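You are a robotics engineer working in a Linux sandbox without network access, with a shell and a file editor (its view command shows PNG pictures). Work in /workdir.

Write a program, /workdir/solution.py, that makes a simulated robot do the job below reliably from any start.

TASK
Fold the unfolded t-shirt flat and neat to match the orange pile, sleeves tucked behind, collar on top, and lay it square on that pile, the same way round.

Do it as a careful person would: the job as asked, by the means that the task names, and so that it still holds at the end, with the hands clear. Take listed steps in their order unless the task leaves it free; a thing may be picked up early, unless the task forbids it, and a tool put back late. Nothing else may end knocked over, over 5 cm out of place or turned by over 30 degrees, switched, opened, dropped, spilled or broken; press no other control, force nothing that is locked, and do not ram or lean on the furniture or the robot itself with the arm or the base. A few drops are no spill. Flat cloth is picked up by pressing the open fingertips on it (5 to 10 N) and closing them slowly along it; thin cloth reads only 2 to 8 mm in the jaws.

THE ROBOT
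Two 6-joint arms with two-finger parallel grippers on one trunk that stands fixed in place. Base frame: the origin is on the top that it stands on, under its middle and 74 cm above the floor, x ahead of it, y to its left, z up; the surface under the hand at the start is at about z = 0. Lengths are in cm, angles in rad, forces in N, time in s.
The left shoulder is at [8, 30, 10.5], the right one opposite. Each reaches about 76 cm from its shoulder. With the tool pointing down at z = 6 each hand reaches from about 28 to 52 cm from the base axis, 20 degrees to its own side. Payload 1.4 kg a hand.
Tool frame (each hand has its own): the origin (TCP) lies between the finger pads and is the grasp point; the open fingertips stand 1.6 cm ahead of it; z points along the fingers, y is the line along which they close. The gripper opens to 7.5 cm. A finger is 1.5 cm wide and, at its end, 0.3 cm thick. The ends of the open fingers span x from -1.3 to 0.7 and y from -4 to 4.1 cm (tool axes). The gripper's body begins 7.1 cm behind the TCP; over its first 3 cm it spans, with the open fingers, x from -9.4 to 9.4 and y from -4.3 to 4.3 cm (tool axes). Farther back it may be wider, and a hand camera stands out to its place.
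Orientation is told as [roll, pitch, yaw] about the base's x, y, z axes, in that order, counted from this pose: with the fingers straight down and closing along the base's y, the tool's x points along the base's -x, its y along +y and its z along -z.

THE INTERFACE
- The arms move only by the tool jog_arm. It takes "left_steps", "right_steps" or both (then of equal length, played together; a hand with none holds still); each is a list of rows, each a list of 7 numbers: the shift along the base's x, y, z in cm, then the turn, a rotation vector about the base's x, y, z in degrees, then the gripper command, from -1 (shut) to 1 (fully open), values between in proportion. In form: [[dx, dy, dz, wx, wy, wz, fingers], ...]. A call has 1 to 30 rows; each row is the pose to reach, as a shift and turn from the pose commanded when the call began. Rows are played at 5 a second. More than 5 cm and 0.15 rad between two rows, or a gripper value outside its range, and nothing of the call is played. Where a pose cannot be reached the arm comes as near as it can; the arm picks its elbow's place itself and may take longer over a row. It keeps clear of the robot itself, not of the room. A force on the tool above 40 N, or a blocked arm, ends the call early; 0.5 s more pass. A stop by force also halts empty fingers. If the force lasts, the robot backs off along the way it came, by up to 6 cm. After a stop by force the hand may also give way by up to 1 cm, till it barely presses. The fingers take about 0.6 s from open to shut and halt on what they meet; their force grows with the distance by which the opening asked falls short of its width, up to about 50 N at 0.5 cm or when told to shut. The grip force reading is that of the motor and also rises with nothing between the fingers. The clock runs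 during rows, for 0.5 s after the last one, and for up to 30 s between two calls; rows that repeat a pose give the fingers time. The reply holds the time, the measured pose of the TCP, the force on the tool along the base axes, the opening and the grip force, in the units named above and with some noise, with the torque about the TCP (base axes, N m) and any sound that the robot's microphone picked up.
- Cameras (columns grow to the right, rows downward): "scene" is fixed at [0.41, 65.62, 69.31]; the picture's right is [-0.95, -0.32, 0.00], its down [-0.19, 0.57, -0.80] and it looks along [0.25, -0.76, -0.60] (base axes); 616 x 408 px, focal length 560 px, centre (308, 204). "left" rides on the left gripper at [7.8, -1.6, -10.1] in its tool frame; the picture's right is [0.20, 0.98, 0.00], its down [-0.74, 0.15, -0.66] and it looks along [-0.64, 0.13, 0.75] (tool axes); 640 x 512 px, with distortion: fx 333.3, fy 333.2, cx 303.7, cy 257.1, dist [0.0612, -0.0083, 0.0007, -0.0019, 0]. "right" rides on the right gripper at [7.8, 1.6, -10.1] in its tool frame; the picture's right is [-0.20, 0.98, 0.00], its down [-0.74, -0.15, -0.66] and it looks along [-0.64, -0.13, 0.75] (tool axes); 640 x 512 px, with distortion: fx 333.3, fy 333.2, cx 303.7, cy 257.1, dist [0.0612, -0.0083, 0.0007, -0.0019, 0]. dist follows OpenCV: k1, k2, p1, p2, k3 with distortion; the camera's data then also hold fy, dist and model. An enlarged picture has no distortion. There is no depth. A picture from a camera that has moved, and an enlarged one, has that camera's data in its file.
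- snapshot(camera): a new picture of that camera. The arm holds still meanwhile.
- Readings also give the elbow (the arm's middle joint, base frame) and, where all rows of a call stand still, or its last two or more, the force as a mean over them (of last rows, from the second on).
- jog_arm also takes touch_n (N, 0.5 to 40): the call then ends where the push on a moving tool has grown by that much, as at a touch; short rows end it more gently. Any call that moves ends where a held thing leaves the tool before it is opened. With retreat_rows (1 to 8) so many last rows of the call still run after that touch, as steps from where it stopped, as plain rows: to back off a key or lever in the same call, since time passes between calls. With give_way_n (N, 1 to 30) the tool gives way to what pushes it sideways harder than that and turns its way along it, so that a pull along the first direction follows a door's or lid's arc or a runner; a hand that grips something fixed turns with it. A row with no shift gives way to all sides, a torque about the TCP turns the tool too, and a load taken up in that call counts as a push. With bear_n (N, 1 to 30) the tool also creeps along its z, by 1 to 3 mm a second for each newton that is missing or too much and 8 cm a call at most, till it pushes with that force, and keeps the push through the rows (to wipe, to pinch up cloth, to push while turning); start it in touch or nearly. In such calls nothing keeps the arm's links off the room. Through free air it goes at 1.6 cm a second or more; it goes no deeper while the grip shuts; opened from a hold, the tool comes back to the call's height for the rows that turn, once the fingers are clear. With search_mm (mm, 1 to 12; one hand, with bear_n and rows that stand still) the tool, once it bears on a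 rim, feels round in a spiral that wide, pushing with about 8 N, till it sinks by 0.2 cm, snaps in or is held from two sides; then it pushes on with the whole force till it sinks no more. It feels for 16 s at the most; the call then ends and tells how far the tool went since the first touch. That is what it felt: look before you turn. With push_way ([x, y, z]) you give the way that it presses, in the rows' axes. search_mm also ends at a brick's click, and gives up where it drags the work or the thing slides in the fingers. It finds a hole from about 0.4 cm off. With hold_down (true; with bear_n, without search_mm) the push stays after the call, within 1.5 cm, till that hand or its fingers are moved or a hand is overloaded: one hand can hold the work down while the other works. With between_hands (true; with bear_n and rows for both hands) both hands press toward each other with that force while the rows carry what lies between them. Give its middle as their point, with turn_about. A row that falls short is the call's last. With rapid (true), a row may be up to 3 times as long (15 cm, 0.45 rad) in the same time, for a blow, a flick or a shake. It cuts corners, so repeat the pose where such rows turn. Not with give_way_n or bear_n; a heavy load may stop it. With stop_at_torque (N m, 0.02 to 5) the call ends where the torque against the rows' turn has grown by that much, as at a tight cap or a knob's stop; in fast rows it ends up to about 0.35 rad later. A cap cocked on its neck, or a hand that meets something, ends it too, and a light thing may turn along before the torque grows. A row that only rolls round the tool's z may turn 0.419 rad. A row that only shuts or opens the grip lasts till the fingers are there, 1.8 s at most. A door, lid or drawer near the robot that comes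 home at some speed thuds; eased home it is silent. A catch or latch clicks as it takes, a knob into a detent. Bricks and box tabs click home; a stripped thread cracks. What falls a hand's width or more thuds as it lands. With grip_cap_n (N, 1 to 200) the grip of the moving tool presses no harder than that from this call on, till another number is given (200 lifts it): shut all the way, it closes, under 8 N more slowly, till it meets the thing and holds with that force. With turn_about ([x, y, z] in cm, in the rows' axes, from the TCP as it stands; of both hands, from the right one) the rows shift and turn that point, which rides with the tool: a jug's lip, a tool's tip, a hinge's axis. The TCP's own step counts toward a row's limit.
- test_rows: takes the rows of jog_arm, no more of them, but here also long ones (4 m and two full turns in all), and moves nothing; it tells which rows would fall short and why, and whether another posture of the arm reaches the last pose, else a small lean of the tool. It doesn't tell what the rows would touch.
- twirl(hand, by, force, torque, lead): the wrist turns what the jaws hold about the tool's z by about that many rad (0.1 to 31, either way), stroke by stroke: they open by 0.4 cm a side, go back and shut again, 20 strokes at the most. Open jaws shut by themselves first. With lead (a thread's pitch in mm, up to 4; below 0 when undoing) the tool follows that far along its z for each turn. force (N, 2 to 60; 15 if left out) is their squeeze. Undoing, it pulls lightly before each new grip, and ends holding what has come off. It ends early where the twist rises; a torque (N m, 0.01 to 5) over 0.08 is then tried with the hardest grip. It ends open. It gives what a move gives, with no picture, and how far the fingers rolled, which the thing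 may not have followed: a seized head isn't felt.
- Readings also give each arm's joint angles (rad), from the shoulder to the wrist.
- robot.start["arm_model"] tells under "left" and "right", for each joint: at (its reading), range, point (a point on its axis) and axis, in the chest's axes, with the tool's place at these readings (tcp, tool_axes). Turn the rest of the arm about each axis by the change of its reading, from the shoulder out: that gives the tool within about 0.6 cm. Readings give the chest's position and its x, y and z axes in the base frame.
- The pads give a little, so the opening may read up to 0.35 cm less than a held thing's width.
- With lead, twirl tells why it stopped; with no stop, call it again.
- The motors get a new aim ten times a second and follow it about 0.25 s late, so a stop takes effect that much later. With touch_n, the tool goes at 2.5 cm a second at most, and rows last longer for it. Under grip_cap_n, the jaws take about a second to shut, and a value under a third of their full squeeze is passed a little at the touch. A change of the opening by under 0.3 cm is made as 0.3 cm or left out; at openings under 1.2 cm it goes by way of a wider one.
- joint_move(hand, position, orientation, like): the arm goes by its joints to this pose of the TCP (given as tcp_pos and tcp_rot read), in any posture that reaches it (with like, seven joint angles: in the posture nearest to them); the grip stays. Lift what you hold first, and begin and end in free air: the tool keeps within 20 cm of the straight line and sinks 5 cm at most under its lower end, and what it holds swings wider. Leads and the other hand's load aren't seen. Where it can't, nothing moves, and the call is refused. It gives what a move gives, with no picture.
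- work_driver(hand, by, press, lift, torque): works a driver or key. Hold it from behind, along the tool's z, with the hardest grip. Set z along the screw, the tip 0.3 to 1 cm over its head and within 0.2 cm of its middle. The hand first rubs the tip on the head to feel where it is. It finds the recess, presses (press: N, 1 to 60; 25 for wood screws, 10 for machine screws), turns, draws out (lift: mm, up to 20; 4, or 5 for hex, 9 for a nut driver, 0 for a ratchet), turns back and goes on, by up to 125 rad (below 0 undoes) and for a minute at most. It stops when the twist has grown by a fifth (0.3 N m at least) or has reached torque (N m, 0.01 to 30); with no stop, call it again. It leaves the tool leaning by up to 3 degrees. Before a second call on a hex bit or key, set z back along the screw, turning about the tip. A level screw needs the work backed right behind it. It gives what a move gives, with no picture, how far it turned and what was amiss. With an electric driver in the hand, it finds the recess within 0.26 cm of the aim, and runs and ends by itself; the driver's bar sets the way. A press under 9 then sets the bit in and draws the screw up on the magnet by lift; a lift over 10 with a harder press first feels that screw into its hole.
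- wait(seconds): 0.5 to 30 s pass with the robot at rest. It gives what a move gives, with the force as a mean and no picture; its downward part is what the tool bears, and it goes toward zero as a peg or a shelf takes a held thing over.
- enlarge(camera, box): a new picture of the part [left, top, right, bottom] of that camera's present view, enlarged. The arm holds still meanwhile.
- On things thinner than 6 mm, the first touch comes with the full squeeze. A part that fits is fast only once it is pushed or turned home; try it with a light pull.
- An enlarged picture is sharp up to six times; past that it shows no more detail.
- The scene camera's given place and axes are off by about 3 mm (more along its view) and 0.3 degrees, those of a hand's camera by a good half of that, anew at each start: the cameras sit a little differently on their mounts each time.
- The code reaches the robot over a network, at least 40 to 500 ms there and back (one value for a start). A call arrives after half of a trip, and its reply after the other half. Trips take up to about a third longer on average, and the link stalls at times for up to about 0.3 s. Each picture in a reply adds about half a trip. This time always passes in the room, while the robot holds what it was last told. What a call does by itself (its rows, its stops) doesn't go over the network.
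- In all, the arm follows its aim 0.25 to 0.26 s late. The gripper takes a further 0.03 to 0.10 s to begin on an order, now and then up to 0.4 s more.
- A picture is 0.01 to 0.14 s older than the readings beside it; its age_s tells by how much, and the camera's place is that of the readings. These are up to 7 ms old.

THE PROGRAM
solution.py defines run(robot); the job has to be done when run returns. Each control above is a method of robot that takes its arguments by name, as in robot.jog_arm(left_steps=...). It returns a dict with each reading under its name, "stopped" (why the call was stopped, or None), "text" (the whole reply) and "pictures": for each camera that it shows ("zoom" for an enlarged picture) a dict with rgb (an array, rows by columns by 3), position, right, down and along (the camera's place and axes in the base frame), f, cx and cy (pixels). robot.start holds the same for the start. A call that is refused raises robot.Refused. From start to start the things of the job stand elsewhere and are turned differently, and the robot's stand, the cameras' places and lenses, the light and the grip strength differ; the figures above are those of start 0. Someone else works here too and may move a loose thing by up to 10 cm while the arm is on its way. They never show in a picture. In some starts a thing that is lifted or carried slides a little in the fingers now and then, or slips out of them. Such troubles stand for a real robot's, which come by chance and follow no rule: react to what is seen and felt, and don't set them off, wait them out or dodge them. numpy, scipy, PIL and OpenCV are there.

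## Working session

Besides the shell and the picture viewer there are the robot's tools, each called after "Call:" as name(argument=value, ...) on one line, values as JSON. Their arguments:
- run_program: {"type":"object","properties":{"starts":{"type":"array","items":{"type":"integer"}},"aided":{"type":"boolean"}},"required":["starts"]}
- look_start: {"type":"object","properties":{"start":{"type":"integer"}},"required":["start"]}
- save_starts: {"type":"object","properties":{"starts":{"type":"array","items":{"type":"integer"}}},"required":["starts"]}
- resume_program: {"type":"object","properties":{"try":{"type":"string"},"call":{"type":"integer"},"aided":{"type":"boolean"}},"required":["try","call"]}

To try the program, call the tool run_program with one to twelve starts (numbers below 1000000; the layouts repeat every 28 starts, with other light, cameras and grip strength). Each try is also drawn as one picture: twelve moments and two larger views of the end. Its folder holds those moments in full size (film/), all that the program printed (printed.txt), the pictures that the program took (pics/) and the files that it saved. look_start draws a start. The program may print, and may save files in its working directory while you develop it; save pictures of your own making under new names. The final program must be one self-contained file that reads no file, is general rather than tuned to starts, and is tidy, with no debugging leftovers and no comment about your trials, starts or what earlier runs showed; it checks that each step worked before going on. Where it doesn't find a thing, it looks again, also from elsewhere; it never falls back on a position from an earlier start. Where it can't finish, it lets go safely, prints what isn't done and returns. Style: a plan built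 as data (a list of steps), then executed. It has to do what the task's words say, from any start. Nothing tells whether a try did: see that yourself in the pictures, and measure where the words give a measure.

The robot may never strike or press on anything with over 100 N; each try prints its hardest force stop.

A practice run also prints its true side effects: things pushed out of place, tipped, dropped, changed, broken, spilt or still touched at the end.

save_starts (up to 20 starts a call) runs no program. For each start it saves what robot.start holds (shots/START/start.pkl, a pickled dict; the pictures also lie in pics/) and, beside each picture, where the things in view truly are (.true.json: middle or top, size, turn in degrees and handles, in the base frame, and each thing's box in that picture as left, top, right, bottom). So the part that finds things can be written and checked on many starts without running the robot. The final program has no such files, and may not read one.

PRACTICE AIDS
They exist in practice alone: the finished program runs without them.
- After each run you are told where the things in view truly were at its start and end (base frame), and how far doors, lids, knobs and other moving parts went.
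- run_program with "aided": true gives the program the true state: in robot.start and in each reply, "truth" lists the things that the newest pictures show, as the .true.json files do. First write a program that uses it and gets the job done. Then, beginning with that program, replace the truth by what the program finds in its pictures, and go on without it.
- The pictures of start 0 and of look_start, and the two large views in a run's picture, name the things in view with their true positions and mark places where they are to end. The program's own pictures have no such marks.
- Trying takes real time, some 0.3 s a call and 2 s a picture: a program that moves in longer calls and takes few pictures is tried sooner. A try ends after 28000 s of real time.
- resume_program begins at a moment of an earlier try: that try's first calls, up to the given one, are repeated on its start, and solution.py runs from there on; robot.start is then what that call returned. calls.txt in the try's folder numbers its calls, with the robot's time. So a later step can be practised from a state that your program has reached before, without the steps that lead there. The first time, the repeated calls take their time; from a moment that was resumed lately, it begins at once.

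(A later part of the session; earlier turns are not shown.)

```bash
cd /workdir && cat src/c_view.py src/d_table.py
```

```text
# ------------------------------------------------------------------------------------------------ pictures

CAMERA_AT = np.array([7.8, -1.6, -11.7])    # the left hand's camera from the finger tips, and its right, down and along
CAMERA_AXES = np.array([[0.202, 0.979, 0.0], [-0.738, 0.152, -0.657], [-0.643, 0.133, 0.754]])
# Where the nearly shut left hand hides its own camera's view, in focal lengths from the picture's centre.
FINGERS = np.array([(-0.09, -0.21), (0.09, -0.21), (0.46, 0.24), (0.48, 0.44), (0.68, 0.5), (0.75, 0.9), (-0.75, 0.9),
                    (-0.66, 0.5), (-0.53, 0.3), (-0.45, 0.17)])
LOOKING_GAP = 1.3
CELL, MAP_LO, MAP_SHAPE = 0.2, np.array([-8.0, -66.0]), (410, 850)
GRID = MAP_LO + CELL * np.stack(np.indices(MAP_SHAPE), -1)


def sample(image, xy, order=1):
    """Values of a map of the table at places in cm."""
    return map_coordinates(image, np.moveaxis((xy - MAP_LO) / CELL, -1, 0), order=order, mode="nearest")


def blur(image, cm):
    return cv2.GaussianBlur(image.astype(np.float32), (0, 0), cm / CELL)


def depth(mask):
    """How far each cell lies inside the mask, in cm."""
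    return cv2.distanceTransform(mask.astype(np.uint8), cv2.DIST_L2, 5) * CELL


def grown(mask, cm):
    return depth(~mask) <= cm if cm > 0 else depth(mask) > -cm


def blobs(mask, least):
    """The connected parts of a mask with at least that many square cm, largest first."""
    _, labels, stats, _ = cv2.connectedComponentsWithStats(mask.astype(np.uint8))
    order = 1 + np.argsort(-stats[1:, 4])
    return [labels == i for i in order if stats[i, 4] * CELL ** 2 >= least]


class Picture:
    """A picture, its colours sorted into table, orange cloth and the rest, and the place of its camera."""

    def __init__(self, data, arm=None, q=None):
        self.data, self.arm, self.q = data, arm, q
        self.rgb = cv2.GaussianBlur(data["rgb"].astype(np.float32), (0, 0), 0.8) + 2
        red, yellow = (np.log(self.rgb[..., i] / self.rgb[..., i + 1]) for i in (0, 1))
        light = self.rgb[..., 0]
        woody = (np.abs(red - 0.22) < 0.14) & (np.abs(yellow - 0.37) < 0.13) & (light > 70)
        hue = [np.median(c[woody]) for c in (red, yellow, light)] if woody.sum() > 3000 else (0.22, 0.36, 160.0)
        self.wood = (np.abs(red - hue[0]) < 0.09) & (np.abs(yellow - hue[1] - 0.03) < 0.12) & (light > 0.5 * hue[2])
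        self.orange = np.clip(0.5 + (red - hue[0] - 0.2) / 0.4, 0, 1) * (yellow > 0.12 + 0.3 * red) * (light > 35)
        self.clear = np.ones(light.shape, np.uint8)
        if arm:
            cv2.fillPoly(self.clear, [np.int32((FINGERS * [SIDE[arm.h], 1]) * data["f"] + [data["cx"], data["cy"]])], 0)
        self.light = np.log(self.rgb.mean(2))
        self.place(arm.error if arm else np.zeros(6))

    def placings(self, errors):
        """The camera's place and axes for rows of errors: of the arm that carries it, or else of its mount."""
        eye, read = self.data["position"], np.array([self.data[k] for k in ("right", "down", "along")])
        if not self.arm:
            return eye + errors[:, 3:], read @ Rot.from_rotvec(errors[:, :3]).as_matrix()
        tip, R = self.arm.read_pose(self.q)
        tips, turn = self.arm.pose(self.q, errors)
        return tips + turn @ (R.T @ (eye - tip)), read @ R @ turn.transpose(0, 2, 1)

    def place(self, error):
        self.error = error
        self.eye, self.axes = (a[0] for a in self.placings(error[None]))

    def hide(self, balls, radii):
        """Marks the parts of the picture that these balls of the arms hide."""
        for u, v, ahead, r in zip(*self.pixels(balls), (balls - self.eye) @ self.axes[2], radii):
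            if ahead > 2 * r and u != -9:
                cv2.circle(self.clear, (int(u), int(v)), int(self.data["f"] * (r + 1.5) / ahead), 0, -1)

    def rays(self, xy):
        return (np.c_[xy, np.zeros(len(xy))] - self.eye) @ self.axes.T

    def landings(self, rays, errors):
        """Where rays of the camera meet the table, for each row of errors."""
        eye, frame = self.placings(errors)
        d = rays @ frame
        return eye[:, None, :2] - d[..., :2] * eye[:, None, 2:] / np.minimum(d[..., 2:], -1)

    def pixels(self, points):
        d = (points - self.eye).astype(np.float32) @ self.axes.T.astype(np.float32)
        x, y = (d[..., i] / np.maximum(d[..., 2], 1e-2) for i in (0, 1))
        k1, k2, p1, p2, _ = map(float, self.data.get("dist", np.zeros(5)))
        r = np.minimum(x * x + y * y, 3)
        s = 1 + r * (k1 + k2 * r)
        u = self.data["cx"] + self.data["f"] * (x * s + 2 * p1 * x * y + p2 * (r + 2 * x * x))
        v = self.data["cy"] + self.data.get("fy", self.data["f"]) * (y * s + 2 * p2 * x * y + p1 * (r + 2 * y * y))
        return np.where(r < 3, u, -9).astype(np.float32), np.where(r < 3, v, -9).astype(np.float32)

    def from_above(self, *layers, z=0.0):
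        """The layers as maps of the level plane at height z."""
        u, v = self.pixels(np.dstack([GRID, np.full(MAP_SHAPE, z)]))
        return [cv2.remap(layer.astype(np.float32), u, v, cv2.INTER_LINEAR) for layer in layers]

    def grain(self):
        """The grain of the wood as a map, and where it shows."""
        light, wood = self.from_above(self.light, self.wood)
        wood = grown(wood > 0.9, -0.6) & (length(GRID - self.eye[:2]) < 2.2 * self.eye[2])
        fine, broad = (blur(light * wood, cm) / (blur(wood, cm) + 1e-6) for cm in (0.2, 0.9))
        wood = grown(wood, -0.5)
        return np.clip(fine - broad, -0.06, 0.06) * wood, wood

    @cached_property
    def spots(self):
        """Rays to spots of bare table, in no order, and the grain there."""
        grain, wood = self.grain()
        some = np.random.default_rng(0).permutation(np.count_nonzero(wood))[::5]
        return self.rays(GRID[wood][some]), grain[wood][some]


class Grain:
    """A map of the table's grain. Laying a hand's pictures onto it tells where that hand truly is."""

    def __init__(self, pictures):
        self.total, self.count = np.zeros(MAP_SHAPE, np.float32), np.zeros(MAP_SHAPE, np.float32)
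        self.rng = np.random.default_rng(1)
        for picture in pictures:
            self.add(picture)

    def add(self, picture):
        grain, wood = picture.grain()
        self.total += grain
        self.count += wood
        self.mean, self.known = self.total / np.maximum(self.count, 1), np.minimum(self.count, 1)

    def overlap(self, picture):
        rays, grain = picture.spots
        inside = sample(self.known, picture.landings(rays, picture.error[None])[0], 0) > 0
        return rays[inside], grain[inside]

    def fit(self, pictures, around, spread, tries):
        """The error of the arm, within `spread` of `around`, that lays the pictures best; also how well."""
        spots = [(p, *self.overlap(p)) for p in pictures]
        spots = [s for s in spots if len(s[1]) > 500]
        if not spots:
            return around, 0.0

        def compare(x, n, order=1):
            n //= len(spots)
            places = np.concatenate([p.landings(rays[:n], around + x @ spread) for p, rays, _ in spots], 1)
            seen = np.concatenate([grain[:n] for _, _, grain in spots])
            return sample(self.mean, places, order), seen * sample(self.known, places, order)

        def likeness(x, n, order=1):
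            a, b = compare(x, n, order)
            return (a * b).sum(1) / np.sqrt((a * a).sum(1) * (b * b).sum(1) + 1e-9)

        def misfit(x):
            return np.c_[np.subtract(*compare(x, 3000)) / 0.04, x]

        guesses = np.r_[np.zeros((1, len(spread))), self.rng.standard_normal((tries, len(spread)))]
        rough = np.concatenate([likeness(g, 700, 0) for g in np.array_split(guesses, 1 + tries // 500)])
        fits = np.array([descend(misfit, g) for g in guesses[np.argsort(-rough)[:1 + tries // 500]]])
        scores = likeness(fits, 3000)
        return around + fits[np.argmax(scores)] @ spread, float(scores.max())

    def align(self, picture, wide=1.0):
        """Corrects the place of one picture; False if it does not lie well on the map."""
        picture.place(picture.arm.error)
        error, score = self.fit([picture], picture.arm.error, POSTURE_ERROR * wide, int(300 * wide ** 2))
        if score > 0.8:
            picture.place(error)
        return score > 0.8


POSTURE_ERROR = np.diag([0.004, 0.004, 0.005, 0.008, 0.008, 0.008, 0.25, 0.25, 0.25, 0, 0, 0])[:9]
MOUNT_ERROR = np.array([0.005, 0.005, 0.005, 0.4, 0.4, 0.4])


def descend(misfit, x, rounds=8):
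    """Least squares by Gauss-Newton steps; `misfit` takes rows of unknowns."""
    for _ in range(rounds):
        r = misfit(x + np.r_[np.zeros((1, len(x))), 0.02 * np.eye(len(x))])
        J = (r[1:] - r[0]) / 0.02
        x = x - np.linalg.solve(J @ J.T, J @ r[0])
    return x


def arm_error_spread(arm):
    """How the errors of an arm are spread: several degrees at the wrist, but under a cm at the finger tips."""
    q = np.array([0, 0.6, 1.3, 1.24, 0, 0])
    sizes = np.r_[np.radians([1.2, 1.4, 1.4, 3.0, 2.4, 3.2]), 0.25, 0.2, 0.25, 0.5, 0.35, 0.35]
    moves = (arm.pose(q, np.diag(sizes) * 0.01)[0] - arm.read_pose(q)[0]) / 0.01 / [1.0, 0.6, 0.6]
    return np.linalg.cholesky(np.linalg.inv(np.eye(ERRORS) + moves @ moves.T)).T * sizes


def calibrate(arms, scenes, pictures):
    """Finds the errors of both arms and of the scene camera from pictures of the table. Returns the grain's map."""
    spread, grain = arm_error_spread(arms[0]), Grain(scenes)
    own = {arm: slice(6 + i * ERRORS, 6 + (i + 1) * ERRORS) for i, arm in enumerate(arms)}
    for arm in arms:
        taken = [p for p in pictures if p.arm is arm]
        seeds = [np.zeros(ERRORS)] + [grain.fit([p], np.zeros(ERRORS), spread, 1500)[0] for p in taken]
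        arm.error = max((grain.fit(taken, seed, 0.5 * spread, 1000) for seed in seeds), key=lambda fit: fit[1])[0]
    for wide in (2.0, 1.5, 1.0):
        ties = [(p, grain.overlap(p)[0][:40]) for p in pictures if grain.align(p, wide)]
        if min(sum(p.arm is arm for p, _ in ties) for arm in arms) < 2:
            raise Trouble("the hands' pictures do not match the scene camera's")
        ties = [(p, rays, scenes[0].rays(p.landings(rays, p.error[None])[0])) for p, rays in ties]

        def misfit(x):
            apart = [p.landings(rays, x[:, own[p.arm]] @ spread)
                     - scenes[0].landings(seen, x[:, :6] * MOUNT_ERROR) for p, rays, seen in ties]
            apart = [d.reshape(len(x), -1) / max(0.5, 1.6 * np.sqrt(np.mean(d[0] ** 2))) for d in apart]
            return np.concatenate(apart + [x], 1)

        x = descend(misfit, np.zeros(6 + 2 * ERRORS))
        for arm in arms:
            arm.error = x[own[arm]] @ spread
        for scene in scenes:
            scene.place(x[:6] * MOUNT_ERROR)
        grain = Grain(scenes)
    for picture in sorted(pictures, key=lambda p: -len(grain.overlap(p)[0])):
        if grain.align(picture) or len(grain.overlap(picture)[0]) <= 500:
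            grain.add(picture)
    return grain


def view_posture(arms, h, places, side=None):
    """A posture from which the hand's camera sees as many of the places on the table as steeply as may be."""
    arm, others, mirror = arms.arm[h], arms.balls(OTHER[h]), np.array([1, SIDE[h], 1])
    points = np.c_[places, np.zeros(len(places))][arms.rng.permutation(len(places))[:80]]
    window = np.zeros((200, 200), np.uint8)
    window[27:173, 13:187] = 1
    cv2.fillPoly(window, [np.int32(100 + 100 * FINGERS * mirror[1::-1])], 0)
    window = 1 / (1 + np.exp(-(depth(window > 0) - depth(window == 0)) / CELL / 2 + 2))
    found = []
    for sign in (1, 0, -1) if side is None else (side,):
        mean = np.array([np.radians(bearing(places.mean(0) - arm.foot[:2])), 0, 1.3, 1.4, -0.4 * sign, 1.5 * sign])
        spread = np.array([0.5, 0.3, 0.4, 0.2, 0.4, 0.4])
        for _ in range(10):
            Q = np.clip(mean + spread * arms.rng.standard_normal((300, 6)), Q_LO + 0.08, Q_HI - 0.08)
            Q[:, 1] = np.maximum(Q[:, 1], -0.35)
            tip, R = arm.pose(Q)
            rays = points - (tip + R @ (CAMERA_AT * mirror))[:, None]
            d = rays @ R @ (CAMERA_AXES * mirror).T
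            u, v = np.clip(100 + 100 * d[..., :2] / np.maximum(d[..., 2:], 1), 0, 199).astype(int).transpose(2, 0, 1)
            slant = length(rays[..., :2]) / np.maximum(-rays[..., 2], 1)
            cost = -100 * (window[v, u] * np.exp(-0.5 * slant ** 2)).mean(1) + 0.5 * length(Q - arms.joints(h))
            cost += 5 * (np.maximum(0, 18 - tip[:, 2]) + arms.crowding(arm.balls(Q), others))
            order = np.argsort(cost)[:25]
            mean, spread = Q[order].mean(0), Q[order].std(0) * 1.3 + 1e-3
        found.append((cost[order[0]], Q[order[0]]))
    return min(found, key=lambda f: f[0])[1]


# ------------------------------------------------------------------------------------------------ the table

PILE_HEIGHT = 4.2
FOLDED = np.array([21.4, 18.4])             # the length and width of a shirt on the pile
# For each picture of the survey: the hand, the middle and size of what it looks at, and the side that its camera is on.
SURVEY = [(LEFT, (52, 55), (30, 56), None), (LEFT, (22, 62), (34, 44), None), (RIGHT, (50, 0), (30, 50), 0),
          (RIGHT, (50, 5), (30, 36), 1), (RIGHT, (50, 0), (30, 36), -1), (RIGHT, (46, -2), None, 0),
          (RIGHT, (22, -14), (28, 50), None), (LEFT, (22, 48), (32, 40), None), (LEFT, (26, 12), (30, 50), None),
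          (LEFT, (50, 10), (30, 50), 0), (LEFT, (48, 5), (30, 36), 1), (LEFT, (48, 15), (30, 36), -1),
          (LEFT, (46, 12), None, 0), (LEFT, (46, 12), None, 1), (LEFT, (46, 12), None, -1)]


def filled(polygon):
    """The cells inside a polygon."""
    corners = np.int32(np.round((polygon - MAP_LO)[:, ::-1] / CELL * 16))
    return cv2.fillPoly(np.zeros(MAP_SHAPE, np.uint8), [corners], 1, shift=4) > 0


def outline(mask):
    contours = cv2.findContours(mask.astype(np.uint8), cv2.RETR_EXTERNAL, cv2.CHAIN_APPROX_NONE)[0]
    return MAP_LO + CELL * max(contours, key=len)[:, 0, ::-1]


def area(mask):
    return np.count_nonzero(mask) * CELL ** 2


def see_through(pictures, z):
    """The cells of the level z through which some picture shows bare table."""
    clear = np.zeros(MAP_SHAPE, bool)
    for p in pictures:
        wood = p.from_above(p.wood, z=z)[0] > 0.9
        clear |= grown(grown(wood, -0.6), 0.6) & (length(GRID - p.eye[:2]) < 2 * (p.eye[2] - z))
    return grown(grown(grown(clear, 1.0), -4.5), 3.5)


class Box:
    """A rectangle on the table: its middle, the bearing of its length, and its length and width."""

    def __init__(self, middle, heading, size):
        self.middle, self.heading, self.size = np.asarray(middle, float), heading, np.asarray(size, float)

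    @classmethod
    def around(cls, mask, toward):
        """The box whose sides fit the mask's outline best, headed as nearly as may be to the bearing `toward`."""
        edge = outline(mask)

        def sides(heading):
            points = spun(edge, -heading)
            lo, hi = np.percentile(points, [6, 94], axis=0)
            return np.minimum(np.minimum(np.abs(points - lo), np.abs(points - hi)).min(1), 1.0).mean(), heading, lo, hi

        _, heading, lo, hi = min((sides(toward + turn) for turn in np.arange(-45, 45, 0.5)), key=lambda s: s[0])
        return cls(spun((lo + hi) / 2, heading), heading, hi - lo)

    def outside(self, points):
        """Places given along and across the box, in the base frame."""
        return self.middle + spun(points, self.heading)

    def inside(self, points):
        return spun(points - self.middle, -self.heading)

    def corners(self):
        return self.outside(np.array([(1, 1), (1, -1), (-1, -1), (-1, 1)]) * self.size / 2)

    def cells(self, margin=0.0):
        return filled(Box(self.middle, self.heading, self.size + 2 * margin).corners())


class View:
    """The level plane at height z, put together from pictures; each place mostly from the one that sees it steepest."""

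    def __init__(self, pictures, z=0.5):
        total, weight = 0.0, np.full(MAP_SHAPE, 1e-12)
        for p in pictures:
            colours, clear = p.from_above(np.dstack([p.data["rgb"], p.orange]), p.clear, z=z)
            w = np.minimum(depth(clear > 0.9), 3.0) * np.exp(-4 * (length(GRID - p.eye[:2]) / (p.eye[2] - z)) ** 2)
            total, weight = total + colours * w[..., None], weight + w
        self.rgb, self.seen = total[..., :3] / weight[..., None], weight > 0.015
        self.orange = (total[..., 3] / weight > 0.5) & self.seen
        self.cloth = grown(grown(binary_fill_holes(self.orange), -0.5), 0.5)
        self.print = self.cloth & ~self.orange & self.seen & (self.rgb[..., 1] > 0.7 * self.rgb[..., 0])


class Table:
    """Looks at the table with the hands' cameras, and keeps track of where it is bare and where the pile lies."""

    def __init__(self, arms):
        self.arms, self.grain, self.pile = arms, None, None
        self.clearance = None                # how far each place lies from the things on the table

    def snapshot(self, h):
        arms = self.arms
        picture = Picture(arms.robot.snapshot(camera=h)["pictures"][h], arms.arm[h], arms.joints(h))
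        if self.grain:
            self.grain.align(picture)
        picture.hide(np.r_[arms.balls(OTHER[h]), arms.balls(h)[:4]], np.r_[RADII, RADII[:4]])
        return picture

    def picture_from(self, h, q):
        self.arms.gap[h] = LOOKING_GAP
        self.arms.reach(h, q, hold=2)
        return self.snapshot(h)

    def survey(self):
        """Calibrates the arms, maps the bare table, and finds the pile. Returns where the shirt lies."""
        arms, pictures, scenes = self.arms, [], []
        self.grain = None
        for i, (h, middle, size, side) in enumerate(SURVEY):
            if size:
                q = view_posture(arms, h, GRID[Box(middle, 0, size).cells()], side)
            else:
                q = arms.solve(h, at(middle, 17), axes(90 + 80 * side + bearing(middle - FOOT[h][:2])))[0]
            pictures.append(self.picture_from(h, q))
            if h == RIGHT and SURVEY[i + 1][0] == LEFT:
                arms.park(RIGHT)
            if i % 6 == 1 or i == len(SURVEY) - 1:
                scenes.append(Picture(arms.robot.snapshot(camera="scene")["pictures"]["scene"]))
        self.grain = calibrate([arms.arm[h] for h in HANDS], scenes, pictures)
        view = View(pictures, PILE_HEIGHT)
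        found = sorted(blobs(view.cloth, 80)[:2], key=lambda b: area(b & view.print))
        if len(found) < 2:
            raise Trouble("the shirt and the pile are not both in sight")
        self.pile = Box.around(found[1], bearing(GRID[found[1]].mean(0) - GRID[found[1] & view.print].mean(0)))
        self.map_room(*(see_through(scenes + pictures, z) for z in (0.0, TUB_HEIGHT - 0.5)))
        return GRID[found[0]].mean(0)

    def map_room(self, bare, open_above):
        """Keeps where the table is bare, and where nothing stands as high as a tub."""
        self.arms.walls = (np.percentile(GRID[bare][:, 0], 99.5) - 1, np.percentile(GRID[bare][:, 1], 0.5) - 2)
        open_above = open_above | self.pile.cells(2.5) | (GRID[..., 0] > self.arms.walls[0] - 12)
        self.clearance, from_tubs = depth(bare & open_above) - depth(~(bare & open_above)), depth(open_above)
        self.arms.room = lambda points: np.min(
            [np.hypot(np.maximum(sample(apart, points[..., :2]), 0), np.maximum(points[..., 2] - height, 0))
             for apart, height in ((self.clearance, PILE_HEIGHT - 1), (from_tubs, TUB_HEIGHT + 0.5))], 0)

    def find(self, guess, z, apart_from=None):
        """Takes pictures until the cloth that lies near the cells `guess` is wholly in them.

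        Returns their view of the level z, the cloth's silhouette in it, and the pictures."""
        pictures, wanted = [], guess
        for _ in range(6):
            pictures.append(self.picture_from(LEFT, view_posture(self.arms, LEFT, GRID[wanted])))
            view = View(pictures, z)
            found = blobs(view.cloth if apart_from is None else view.cloth & ~apart_from, 80)
            found = [b for b in found if area(b & grown(guess, 4.0 * len(pictures))) > 40]
            wanted = (grown(found[0], 1.0) if found else grown(guess, 4.0 * len(pictures))) & ~view.seen
            if found and area(wanted) < 0.5:
                return view, found[0], pictures
            wanted = grown(wanted, 3.0) | (guess & ~view.seen) if wanted.any() else guess
        raise Trouble("the cloth that was looked for is not in sight")

    def find_shirt(self, guess, z=0.6):
        return self.find(guess, z, self.pile.cells(3.0))[:2]

    def find_stack(self, guess, height, apart_from=None):
        """A view of the top of a flat-sided stack, and the place that the stack takes."""
        view, top, pictures = self.find(guess.cells(5.0), height, apart_from)
        foot = View(pictures, 0.0)
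        return view, blobs(top & (foot.cloth | ~foot.seen), 0)[0]

    def find_pile(self):
        view, mask = self.find_stack(self.pile, PILE_HEIGHT)
        if area(view.print & mask) < 5:
            raise Trouble("the pile's print does not show")
        box = Box.around(mask, bearing(GRID[mask].mean(0) - GRID[view.print & mask].mean(0)))
        self.pile = Box(box.outside((0, -0.3)), box.heading + 1, box.size)

    @staticmethod
    def flaws(box, view, mask, slack=0.0):
        """In what a folded shirt with this silhouette is not neat."""
        emblem = box.inside(GRID[view.print & mask])
        shows = len(emblem) * CELL ** 2 > 12
        checks = {"size": (np.abs(box.size - FOLDED) < 2.4 + slack).all(),
                  "shape": area(mask & box.cells()) > 0.88 * box.size.prod()
                  and (np.abs(box.inside(outline(mask))) - box.size / 2).max() < 2.0,
                  "print": shows and abs(emblem[:, 1].mean()) < 2.5 and emblem[:, 0].mean() < 1}
        return [name for name, good in checks.items() if not good]

    def place(self, footprint, reaches, headings):
        """The frame in which a footprint lies clearest of things, with each (hands, point, distance) within reach."""
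        origins = GRID[100:390:5, 250:650:5].reshape(-1, 1, 2)
        options = []
        for heading in headings:
            clearance = sample(self.clearance, origins + spun(footprint, heading))
            cost = np.maximum(0, 4 - clearance.min(1)) ** 2 + 0.001 * (heading - np.mean(headings)) ** 2
            for hands, point, most in reaches:
                far = np.min([length(origins[:, 0] + spun(point, heading) - FOOT[h][:2]) for h in hands], 0)
                cost += np.maximum(0, far + 3 - most) ** 2 + np.maximum(0, 21 - far) ** 2
            options.append((cost.min(), Box(origins[np.argmin(cost), 0], heading, (0, 0))))
        return min(options, key=lambda o: o[0])[1]
```

```bash
cd /workdir && cat src/e_shirt.py src/f_job.py
```

```text
# ------------------------------------------------------------------------------------------------ the shirt

# Half of the flat shirt's outline, along it from the collar and across it: neck, shoulder, sleeve, armpit and hem.
HALF = np.array([(1.5, 0), (1.1, 2.8), (0, 5.0), (4.5, 12.7), (10.0, 23.8), (17.3, 21.0), (16.5, 16.0), (42.5, 16.0),
                 (42.5, 0)])
PATTERN = np.r_[HALF, HALF[::-1] * [1, -1]]
LENGTH = 42.5
DIAGONAL = 51.0                             # from a corner of the hem to the tip of the far sleeve
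SHOULDER = np.array([5.4, 14.5])            # where a hand holds the top edge
PRINT = np.array([15.0, 0.0])
INSET = 1.2                                 # how far inside an edge it is pinched


def edge_points(first, last):
    """Points along the pattern's outline between two of its corners, on both sides, and their inward normals."""
    points, normals = [], []
    for a, b in zip(HALF[first:last], HALF[first + 1:last + 1]):
        n = int(length(b - a)) + 1
        points += [a + (b - a) * (i + 0.5) / n for i in range(n)]
        normals += [unit(bearing(b - a) - 90)] * n
    return tuple(np.array([v, np.array(v) * [1, -1]]) for v in (points, normals))


NECK, SHOULDERS, SLEEVES, SIDES, HEM = (edge_points(*ends) for ends in ((0, 2), (2, 3), (3, 6), (6, 7), (7, 8)))


class Shirt:
    """The shirt's silhouette, and the place where the pattern of the flat shirt fits it best, if told `near` a frame."""

    def __init__(self, view, mask, near=None):
        self.view, self.mask, self.edge = view, mask, outline(mask)
        self.inset = blur(depth(mask) - depth(~mask), 0.2)
        inward = self.inward(self.edge[::4])
        poses = np.concatenate([np.c_[self.edge[::4], inward + turn] for turn in range(-40, 41, 8)])
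        poses[:, :2] -= HALF[0, 0] * unit(poses[:, 2]).T
        if near:
            strays = length(poses[:, :2] - near.middle) / 12 + np.abs(wrap(poses[:, 2] - near.heading)) / 30
            poses = poses[np.argsort(strays)[:80]]
        rng = np.random.default_rng(0)
        for keep, spread in ((30, 0.8), (10, 0.5), (5, 0.3), (3, 0.15)):
            poses = poses[np.argsort(-self.likeness(poses))[:keep]]
            poses = np.r_[poses, poses.repeat(60, 0) + rng.standard_normal((60 * keep, 3)) * [1, 1, 4] * spread]
        best = poses[np.argmax(self.likeness(poses))]
        self.frame = Box(best[:2], wrap(best[2]), (0, 0))
        self.neck, self.shoulders, self.sleeves, self.sides, self.hem = (
            self.matches(part, best[None], 1.0)[0] for part in (NECK, SHOULDERS, SLEEVES, SIDES, HEM))
        self.face_up = area(view.print & mask & (length(GRID - self.frame.outside(PRINT)) < 9)) > 4
        self.is_open = area(mask) > 800 and min(self.neck) > 0.7 and min(self.shoulders) > 0.5

    def inward(self, points):
        slope = [sample(self.inset, points + d) - sample(self.inset, points - d) for d in 1.5 * np.eye(2)]
        return np.degrees(np.arctan2(slope[1], slope[0]))

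    def matches(self, part, poses, slack):
        """How well a part of the pattern's outline lies on the silhouette's, for each pose and either side."""
        c, s = unit(poses[:, 2])
        turn = np.array([[c, s], [-s, c]]).transpose(2, 0, 1)[:, None]
        on, within = (sample(self.inset, poses[:, None, None, :2] + p @ turn) for p in (part[0], part[0] + 1.5 * part[1]))
        return (np.exp(-0.5 * (on / slack) ** 2) * np.clip(within - on, 0, 1)).mean(2)

    def likeness(self, poses):
        weights = ((NECK, 1.5, 0.5), (SHOULDERS, 1.0, 0.7), (SLEEVES, 1.0, 1.0), (SIDES, 1.0, 1.0))
        return sum(weight * self.matches(part, poses, slack).mean(1) for part, weight, slack in weights)

    def grip(self, place, inward, inset=INSET):
        """Where, and closing which way, to pinch the edge that lies near a place of the pattern."""
        line = self.frame.outside(place + np.arange(-4, 4, 0.2)[:, None] * unit(inward))
        return line[np.argmin(np.abs(sample(self.inset, line) - inset))], self.frame.heading + inward

    def tip(self, point, inset=1.5):
        """Where, and closing which way, to pinch a tip of the silhouette."""
        cells = GRID[self.mask]
        inward = bearing(cells[length(cells - point) < 4.0].mean(0) - point)
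        return point + inset * unit(inward), inward

    def farthest(self, origin):
        return self.edge[np.argmax(length(self.edge - origin))]

    def corner(self, place):
        """The tip of the silhouette that lies near a place of the pattern."""
        off = length(self.edge - self.frame.outside(place))
        near = self.edge[off < off.min() + 6]
        return near[np.argmax(length(near - self.frame.outside((LENGTH - place[0], -place[1]))))]

    def span(self, level, axis=0):
        """Where the silhouette begins and ends on a line across the shirt or, with axis 1, along it."""
        steps = np.arange(-30, 55, 0.1)
        lines = np.stack(np.broadcast_arrays(level + np.array([[-1.0], [0.0], [1.0]]), steps)[::1 - 2 * axis], -1)
        inside = sample(self.inset, self.frame.outside(lines)).mean(0) > 0
        if not inside.any():
            raise Trouble("the shirt does not have its shape")
        return steps[inside][[0, -1]]


# ------------------------------------------------------------------------------------------------ the job

WIDTH = 17.4                                # to which the sides are folded in; the last fold spreads them again
CUFF, SKIRT = 15.0, 33.0                    # how far below the collar the sleeves and the sides are taken to fold them in
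NAPE = 7.0                                  # about how far from the middle the collar end is taken
BITE = 4.2                                  # the opening for that: enough to catch the folded-in shoulders too
PACK_HEIGHT = 2.5
PATIENCE = 2400.0                           # after that many seconds, a fold is no longer undone for small flaws


class Job:
    """The steps of the job. Each looks whether it has worked, and raises Trouble if not."""

    def __init__(self, robot):
        self.arms = Arms(robot)
        self.table = Table(self.arms)
        self.where = self.shirt = self.flat = self.pack = None
        self.held_at, self.grasps = FOOT[LEFT][:2], 0

    def require(self, good, passable, trouble):
        if not (good or passable and self.arms.last["time"] > PATIENCE):
            raise Trouble(trouble)

    def look(self, z=0.6, near=None):
        try:
            found = self.table.find_shirt(self.where, z)
        except Trouble:
            found = self.table.find_shirt(Box((38, 20), 0, (60, 110)).cells(), z)
        self.shirt = Shirt(*found, near)
        self.where = grown(self.shirt.mask, 2.0)
        return self.shirt

    def survey(self):
        self.where = length(GRID - self.table.survey()) < 15

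    def find_pile(self):
        self.table.find_pile()

    def take_out(self):
        """Takes the shirt from the tub, reaching a little deeper each time, unless it lies on the table already."""
        arms = self.arms
        cells = GRID[self.look(6.0).mask]
        if np.mean(sample(self.table.clearance, cells) > 3.5) > 0.2:
            return
        middle, z = cells.mean(0), max(5.0 - 1.2 * self.grasps, 2.5)
        self.grasps += 1
        with arms.heedless():
            arms.hover({LEFT: arms.grasp_plan(LEFT, at(middle, z), 90 + bearing(middle - FOOT[LEFT][:2]))[2]}, 6.5, 10.0)
            arms.open([LEFT], 0)
            arms.shift([LEFT], UP * 12)
        if not arms.holds(LEFT):
            raise Trouble("the grasp caught nothing")
        self.trail(40.0)

    def trail(self, lift=20.0):
        """Lifts the shirt with the left hand and lays it out in a line, lowest point first."""
        arms = self.arms
        line = self.table.place([(s, t) for s in range(0, 56, 5) for t in (-9, 9)],
                                [([RIGHT], (0, 0), 56), ([LEFT], (0, 0), 56), ([LEFT], (52, 0), 56)], range(75, 106, 5))
        start, end = line.outside([(-3, 0), (53, 0)])
        up = [at(arms.tip(LEFT), lift), at(start, DIAGONAL + 3)]
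        arms.carry([{LEFT: arms.swung(LEFT, p)} for p in up], 20.0, hold=3, stiff=LOOSE)
        self.held_at, self.where = end, Box(line.outside((27, 0)), line.heading, (62, 26)).cells()
        arms.carry([{LEFT: arms.swung(LEFT, at(end, 2.5))}], 18.0, stiff=LOOSE)
        arms.let_go([LEFT], gap=4.5)

    def ends(self):
        """The end of the trailed shirt that hung lowest, and the other one."""
        lowest = self.shirt.farthest(self.held_at)
        return lowest, self.shirt.farthest(lowest)

    def next_hold(self):
        """Where to take the shirt next. An open one comes to lie face down if taken by the side that is then left."""
        shirt, edge = self.shirt, self.shirt.edge
        point = self.ends()[0]
        if shirt.is_open:
            side = [1, -1 if shirt.face_up else 1]
            hem, sleeve = (shirt.corner(HALF[i] * side) for i in (7, 4))
            shows = length(hem - shirt.frame.outside(HALF[7] * side)) < 9
            point = hem if shows and (shirt.face_up or area(shirt.mask) > 1170) else sleeve
        reach = length(edge - FOOT[LEFT][:2])
        edge = edge[(sample(self.table.clearance, edge) > 3.0) & (reach > 17) & (reach < 61)]
        if not len(edge):
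            raise Trouble("no edge of the shirt lies clear on the table")
        return shirt.tip(edge[np.argmin(length(edge - point))])

    def draw_out(self):
        """Hangs the shirt from its lowest point until it lies stretched from a sleeve to a corner of the hem."""
        self.look()
        for enough in (47, 47, 45, 43, 43):
            self.arms.pinch({LEFT: self.next_hold()}, 4.0)
            self.trail()
            self.look()
            if length(np.subtract(*self.ends())) > enough:
                return
        raise Trouble("the shirt stays bunched")

    def lay(self, frame, width, drop):
        """Lifts the edge that both hands hold, stretches it, and lays the shirt out along the frame's heading."""
        arms = self.arms
        (left, _), (right, _) = poses = [arms.pose(h) for h in HANDS]
        now, was = (left + right)[:2] / 2, bearing(left - right)
        turn = wrap(frame.heading + 90 - was, 180)

        def key(middle, z, done=1.0):
            across = unit(was + done * turn) * width / 2
            return {h: (at(middle + SIDE[h] * across, z), turned(R, UP, done * turn)) for h, (_, R) in zip(HANDS, poses)}

        start, stiff = frame.outside((drop, 0)), HINGED if width < 35 else LOOSE
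        up = [key((2 * now + start) / 3, drop * 0.6, 0.5), key((now + 2 * start) / 3, drop + 6), key(start, drop + 2)]
        down = [key(start + t * (frame.middle - start), drop + 2 - (drop - 0.5) * t ** 1.2) for t in (0.25, 0.5, 0.75, 1)]
        arms.carry(up, 18.0, hold=3, stiff=stiff)
        arms.carry(down, 15.0, stiff=stiff)
        self.held_at = arms.tip(LEFT)[:2]
        arms.let_go(HANDS, gap=4.0)
        arms.park(RIGHT)

    def spread(self):
        """Lays the shirt down by its two ends, which opens its top part."""
        spots = {h: self.shirt.tip(p) for h, p in zip((RIGHT, LEFT), sorted(self.ends(), key=lambda p: p[1]))}
        frame = self.table.place([(0, -27), (0, 0), (0, 27), (15, -18), (15, 18), (29, -12), (29, 0), (29, 12)],
                                 [([RIGHT], (1, 24), 56), ([LEFT], (1, 24), 60), ([LEFT], (1, -24), 56),
                                  ([LEFT], (28, -8), 56), ([RIGHT], (28, 8), 56)], range(165, 196, 5))
        self.arms.pinch(spots, 4.0)
        self.where = Box(frame.outside((13, 0)), frame.heading, (38, 58)).cells()
        self.lay(frame, length(spots[LEFT][0] - spots[RIGHT][0]), 30.0)
        if not self.look().is_open:
            raise Trouble("the shirt did not fall open")
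        if self.shirt.face_up:
            raise Trouble("the shirt lies face up")

    def lay_flat(self):
        """Holds the shirt up by its shoulders and lays it face down, with the collar toward the robot."""
        held = SHOULDER[0] + INSET
        frame = self.table.place(np.concatenate([part[0].reshape(-1, 2)[::3] for part in (NECK, SLEEVES, SIDES, HEM)]),
                                 [([RIGHT], (3, -NAPE), 58), ([LEFT], (3, NAPE), 58), ([LEFT], SHOULDER, 58),
                                  ([RIGHT], (LENGTH, -SHOULDER[1]), 70), ([RIGHT], (30, -NAPE), 67),
                                  ([LEFT], (SKIRT, 15), 56), (HANDS, (SKIRT, -15), 56)], range(-35, 16, 5))
        for _ in range(2):
            places = {h: SHOULDER * [1, SIDE[h]] for h in HANDS}
            self.arms.pinch({h: (*self.shirt.grip(p, 0, 1.4), (frame.outside(p), frame.heading))
                             for h, p in places.items()}, 3.2)
            self.where = grown(filled(frame.outside(PATTERN)), 2.0)
            self.lay(Box(frame.outside((held, 0)), frame.heading, (0, 0)), 2 * SHOULDER[1] - 0.5, LENGTH - held)
            shirt = self.look(near=frame)
            if shirt.face_up or not shirt.is_open:
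                raise Trouble("the shirt does not lie open and face down")
            self.flat = shirt.frame
            body = filled(shirt.frame.outside(PATTERN)) & (shirt.frame.inside(GRID)[..., 0] > 19)
            missing, sleeve = area(body & ~grown(shirt.mask, 2.0)), np.abs(shirt.span(CUFF - 2)).min()
            if missing < 12 and sleeve > 17.3:
                return
        self.require(False, missing < 40, "the shirt does not lie flat")

    def flip(self, side, level, travel, ahead, rise, height):
        """Pinches a side's edge at a level of the shirt, turns it over like a page, and lets go of it farther in."""
        arms, frame = self.arms, self.shirt.frame
        held = edge = max(side * self.shirt.span(level))
        while held > edge - 5 and sample(self.table.clearance, frame.outside([(level, side * (held - INSET))])) < 4.5:
            held -= 0.3
        start, end = frame.outside([(level, side * (held - INSET)), (level + ahead, side * (2 * edge - travel - held + INSET))])
        way = bearing(end - start)
        h = min(HANDS, key=lambda h: max(length(p - FOOT[h][:2]) for p in (start, end)) + 8 * (h == RIGHT))
        if h == RIGHT:
            arms.park(LEFT)
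        arms.pinch({h: (start, way)}, 3.0)
        R, keys = arms.pose(h)[1], []
        for angle in np.linspace(0, np.pi, 7)[1:]:
            t = (1 - np.cos(angle)) / 2
            z = 0.5 + (height - 0.5) * t + rise * length(end - start) / 2 * np.sin(angle)
            keys.append({h: (at(start + t * (end - start), z), turned(R, at(unit(way + 90), 0), 40 * t))})
        arms.carry(keys, 10.0, hold=1)
        arms.open([h], 3.5)
        tip, R = arms.pose(h)
        arms.carry([{h: (tip + at(unit(way) * ahead, up), R)} for ahead, up in ((2, 2), (3, 8))])
        if h == RIGHT:
            arms.park(RIGHT)
        shirt = self.look(near=frame)
        shirt.frame = Box(shirt.frame.middle, self.flat.heading, (0, 0))
        return max(side * shirt.span(level))

    def fold_hem(self, side):
        """Folds the lower part of one side onto the back. A flap of less than 6 cm would spring open again."""
        for _ in range(2):
            edge = max(side * self.shirt.span(SKIRT))
            if self.flip(side, SKIRT, 2 * np.clip(edge - WIDTH / 2, 6.3, 7.5), 0.0, 0.8, 1.8) < WIDTH / 2 + 3:
                return
        raise Trouble("the side does not stay folded in")

    def fold_sleeve(self, side, last):
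        """Folds a sleeve onto the back, allowing for what is crumpled of it; the last one to the shirt's width."""
        far, edge = np.sort(side * self.shirt.span(CUFF))
        fold = WIDTH / 2 + last * np.clip(far + WIDTH / 2, -1, 1)
        travel = 2 * (edge - fold) + 0.5 + 0.8 * np.clip(22 - edge, 0, 4)
        if self.flip(side, CUFF, travel, -1.8, 0.6, 2.0 + 0.8 * last) > fold + 3:
            raise Trouble("the sleeve did not stay folded in")

    def check_strip(self):
        spans = np.array([self.shirt.span(level) for level in range(7, 38, 3)])
        widths, bend = spans[:, 1] - spans[:, 0], np.abs(spans.mean(1) - spans.mean()).max()
        self.require(widths.max() < WIDTH + 3 and widths[:6].mean() > WIDTH - 1.7 and bend < 2.0,
                     widths.max() < WIDTH + 5, "the folded sides are not straight")

    def hem_ahead(self, strip):
        """How far along the strip its hem lies, as the hands see it while they hold the collar above it."""
        steps, ends, slants = np.arange(26, 48, CELL), [], []
        lines = strip.outside(np.stack(np.broadcast_arrays(steps, np.arange(-7, 7.5)[:, None]), -1))
        for p in map(self.table.snapshot, HANDS):
            orange, wood, clear = (sample(m, lines) > 0.5 for m in p.from_above(p.orange, p.wood, p.clear, z=0.8))
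            for line, edge in zip(lines, (orange & clear)[:, :-8] & ~orange[:, 1:-7] & (wood & clear)[:, 8:]):
                if edge.any():
                    ends.append(steps[np.flatnonzero(edge)[-1]])
                    slants.append(length(line[np.flatnonzero(edge)[-1]] - p.eye[:2]) / p.eye[2])
        return float(np.median(np.array(ends)[np.argsort(slants)[:15]])) if len(ends) > 2 else None

    def fold_in_half(self):
        """Carries the collar end over to the hem with both hands. Lifting it draws the hem nearer."""
        arms, shirt = self.arms, self.shirt
        box = Box.around(shirt.mask, shirt.frame.heading)
        strip = shirt.frame = Box(box.outside((box.inside(shirt.frame.middle)[0], 0)), box.heading, (0, 0))
        right, left = shirt.span(6.0)
        across = {h: (left + right) / 2 + SIDE[h] * max((left - right) / 2 - 2.2, 6.5) for h in HANDS}
        held = np.mean([shirt.span(t, 1)[0] for t in across.values()]) + BITE / 2
        arms.pinch({h: (strip.outside((held, across[h])), strip.heading) for h in HANDS}, BITE)
        was = {h: arms.pose(h)[1] for h in HANDS}

        def key(ahead, z):
            return {h: (at(strip.outside((ahead, across[h] + 0.3 * SIDE[h])), z), was[h]) for h in HANDS}

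        arms.carry([key(held + s, z) for s, z in ((0, 3), (2, 12), (5, 20), (16, 17))], 10.0, 2, HINGED)
        end = (self.hem_ahead(strip) or shirt.span(0, 1)[1] - 5.5) - held + 2.0
        arms.carry([key(end - 10, 13), key(end - 2.5, 7), key(end, 2.5)], 8.0, hold=1, stiff=HINGED)
        arms.open(HANDS, 3.0)
        arms.carry([key(end + 4.5, 3), key(end + 4, 12)], 10.0, stiff=HINGED)
        arms.park(RIGHT)
        self.pack = Box(strip.outside((end + held - 7, 0)), strip.heading, (22, WIDTH))

    def check_pack(self):
        view, mask = self.table.find_stack(self.pack, PACK_HEIGHT, self.table.pile.cells(3.0))
        self.pack, self.where = Box.around(mask, self.pack.heading), grown(mask, 2.0)
        flaws = self.table.flaws(self.pack, view, mask)
        self.require(not flaws, "print" not in flaws, "the folded shirt is wrong in its " + " and ".join(flaws))

    def stack(self):
        """Draws the folded shirt onto the pile by a corner of its fold, which leads the way."""
        arms, pack, pile = self.arms, self.pack, self.table.pile
        corner = (pack.size / 2 - 2.3) * [-1, 1]
        start, goal, turn = pack.outside(corner), pile.outside(corner), wrap(pile.heading - pack.heading)
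        self.held_at = start
        arms.pinch({LEFT: (start, pack.heading + 50, (goal, pile.heading + 50))}, 4.5, 0.5)
        R, bend, keys = arms.pose(LEFT)[1], pile.outside(-1.6 * corner), []
        for t in np.linspace(0, 1, 12)[1:]:
            point = (1 - t) ** 3 * start + 3 * t * (1 - t) * bend + t ** 3 * goal
            off_pile = length(np.maximum(np.abs(pile.inside(point)) - pile.size / 2, 0))
            z = min(np.interp(off_pile, [1, 11], [10, 3]), 6 + 0.45 * length(goal - point))
            keys.append({LEFT: (at(point, z), turned(R, UP, turn * min(1, 2 * t)))})
        try:
            arms.carry(keys, 9.0, hold=1)
        finally:
            self.held_at = arms.tip(LEFT)[:2]
        arms.spread_out([LEFT], 5.2)

    def square_up(self):
        """Looks how far the shirt overhangs the pile on each side, and draws it into the middle."""
        arms, pack, pile = self.arms, self.pack, self.table.pile
        for pulls_left in (2, 1, 0):
            view, mask = self.table.find_stack(pile, PILE_HEIGHT + 1.3)
            edge = pile.inside(outline(mask))
            back, front = np.maximum(np.percentile(edge, [6, 94], axis=0) * [[-1], [1]] - pile.size / 2, 0)
            bare = np.maximum(back + front - (pack.size - pile.size), 0)
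            off = (front - back + np.clip(front - back, -bare, bare)) / 2
            if length(off) < 1.4 or length(off) > 8 or not pulls_left:
                break
            way = -off / length(off)
            spot = off + way * np.min((pack.size / 2 - 2.3) / np.maximum(np.abs(way), 1e-6))
            start, self.held_at = pile.outside([spot, spot - off])
            arms.pinch({LEFT: (start, pile.heading + bearing(way) + 90)}, 4.5, PILE_HEIGHT + 0.5)
            R = arms.pose(LEFT)[1]
            arms.carry([{LEFT: (at(p, PILE_HEIGHT + 2.5), R)} for p in (start, self.held_at)], 5.0, hold=1)
            arms.spread_out([LEFT], 5.2)
        both = Box.around(mask, pile.heading)
        overhang = (np.abs(edge) - pile.size / 2).max()
        flaws = self.table.flaws(both, view, mask, 1.5) + ["place"] * int(length(off) > 2.2 or overhang > 3.2)
        self.require(not flaws, True, "the shirt on the pile is wrong in its " + " and ".join(flaws))
        print(f"The shirt, {pack.size[0]:.1f} by {pack.size[1]:.1f} cm, lies {length(off):.1f} cm from the middle of the pile "
              f"of {pile.size[0]:.1f} by {pile.size[1]:.1f} cm and overhangs it by {overhang:.1f} cm at most.")
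        if flaws:
            print("Not done: the shirt on the pile is still wrong in its", " and ".join(flaws))

    def take_back(self):
        """Takes the shirt off the pile again, by the place where it was last held."""
        on_pile = (np.abs(self.table.pile.inside(self.held_at)) < self.table.pile.size / 2 + 4).all()
        if on_pile:
            self.arms.pinch({LEFT: (self.held_at, self.table.pile.heading + 50)}, 4.5, PILE_HEIGHT + 0.5)
            self.trail(45.0)
            self.table.find_pile()
```

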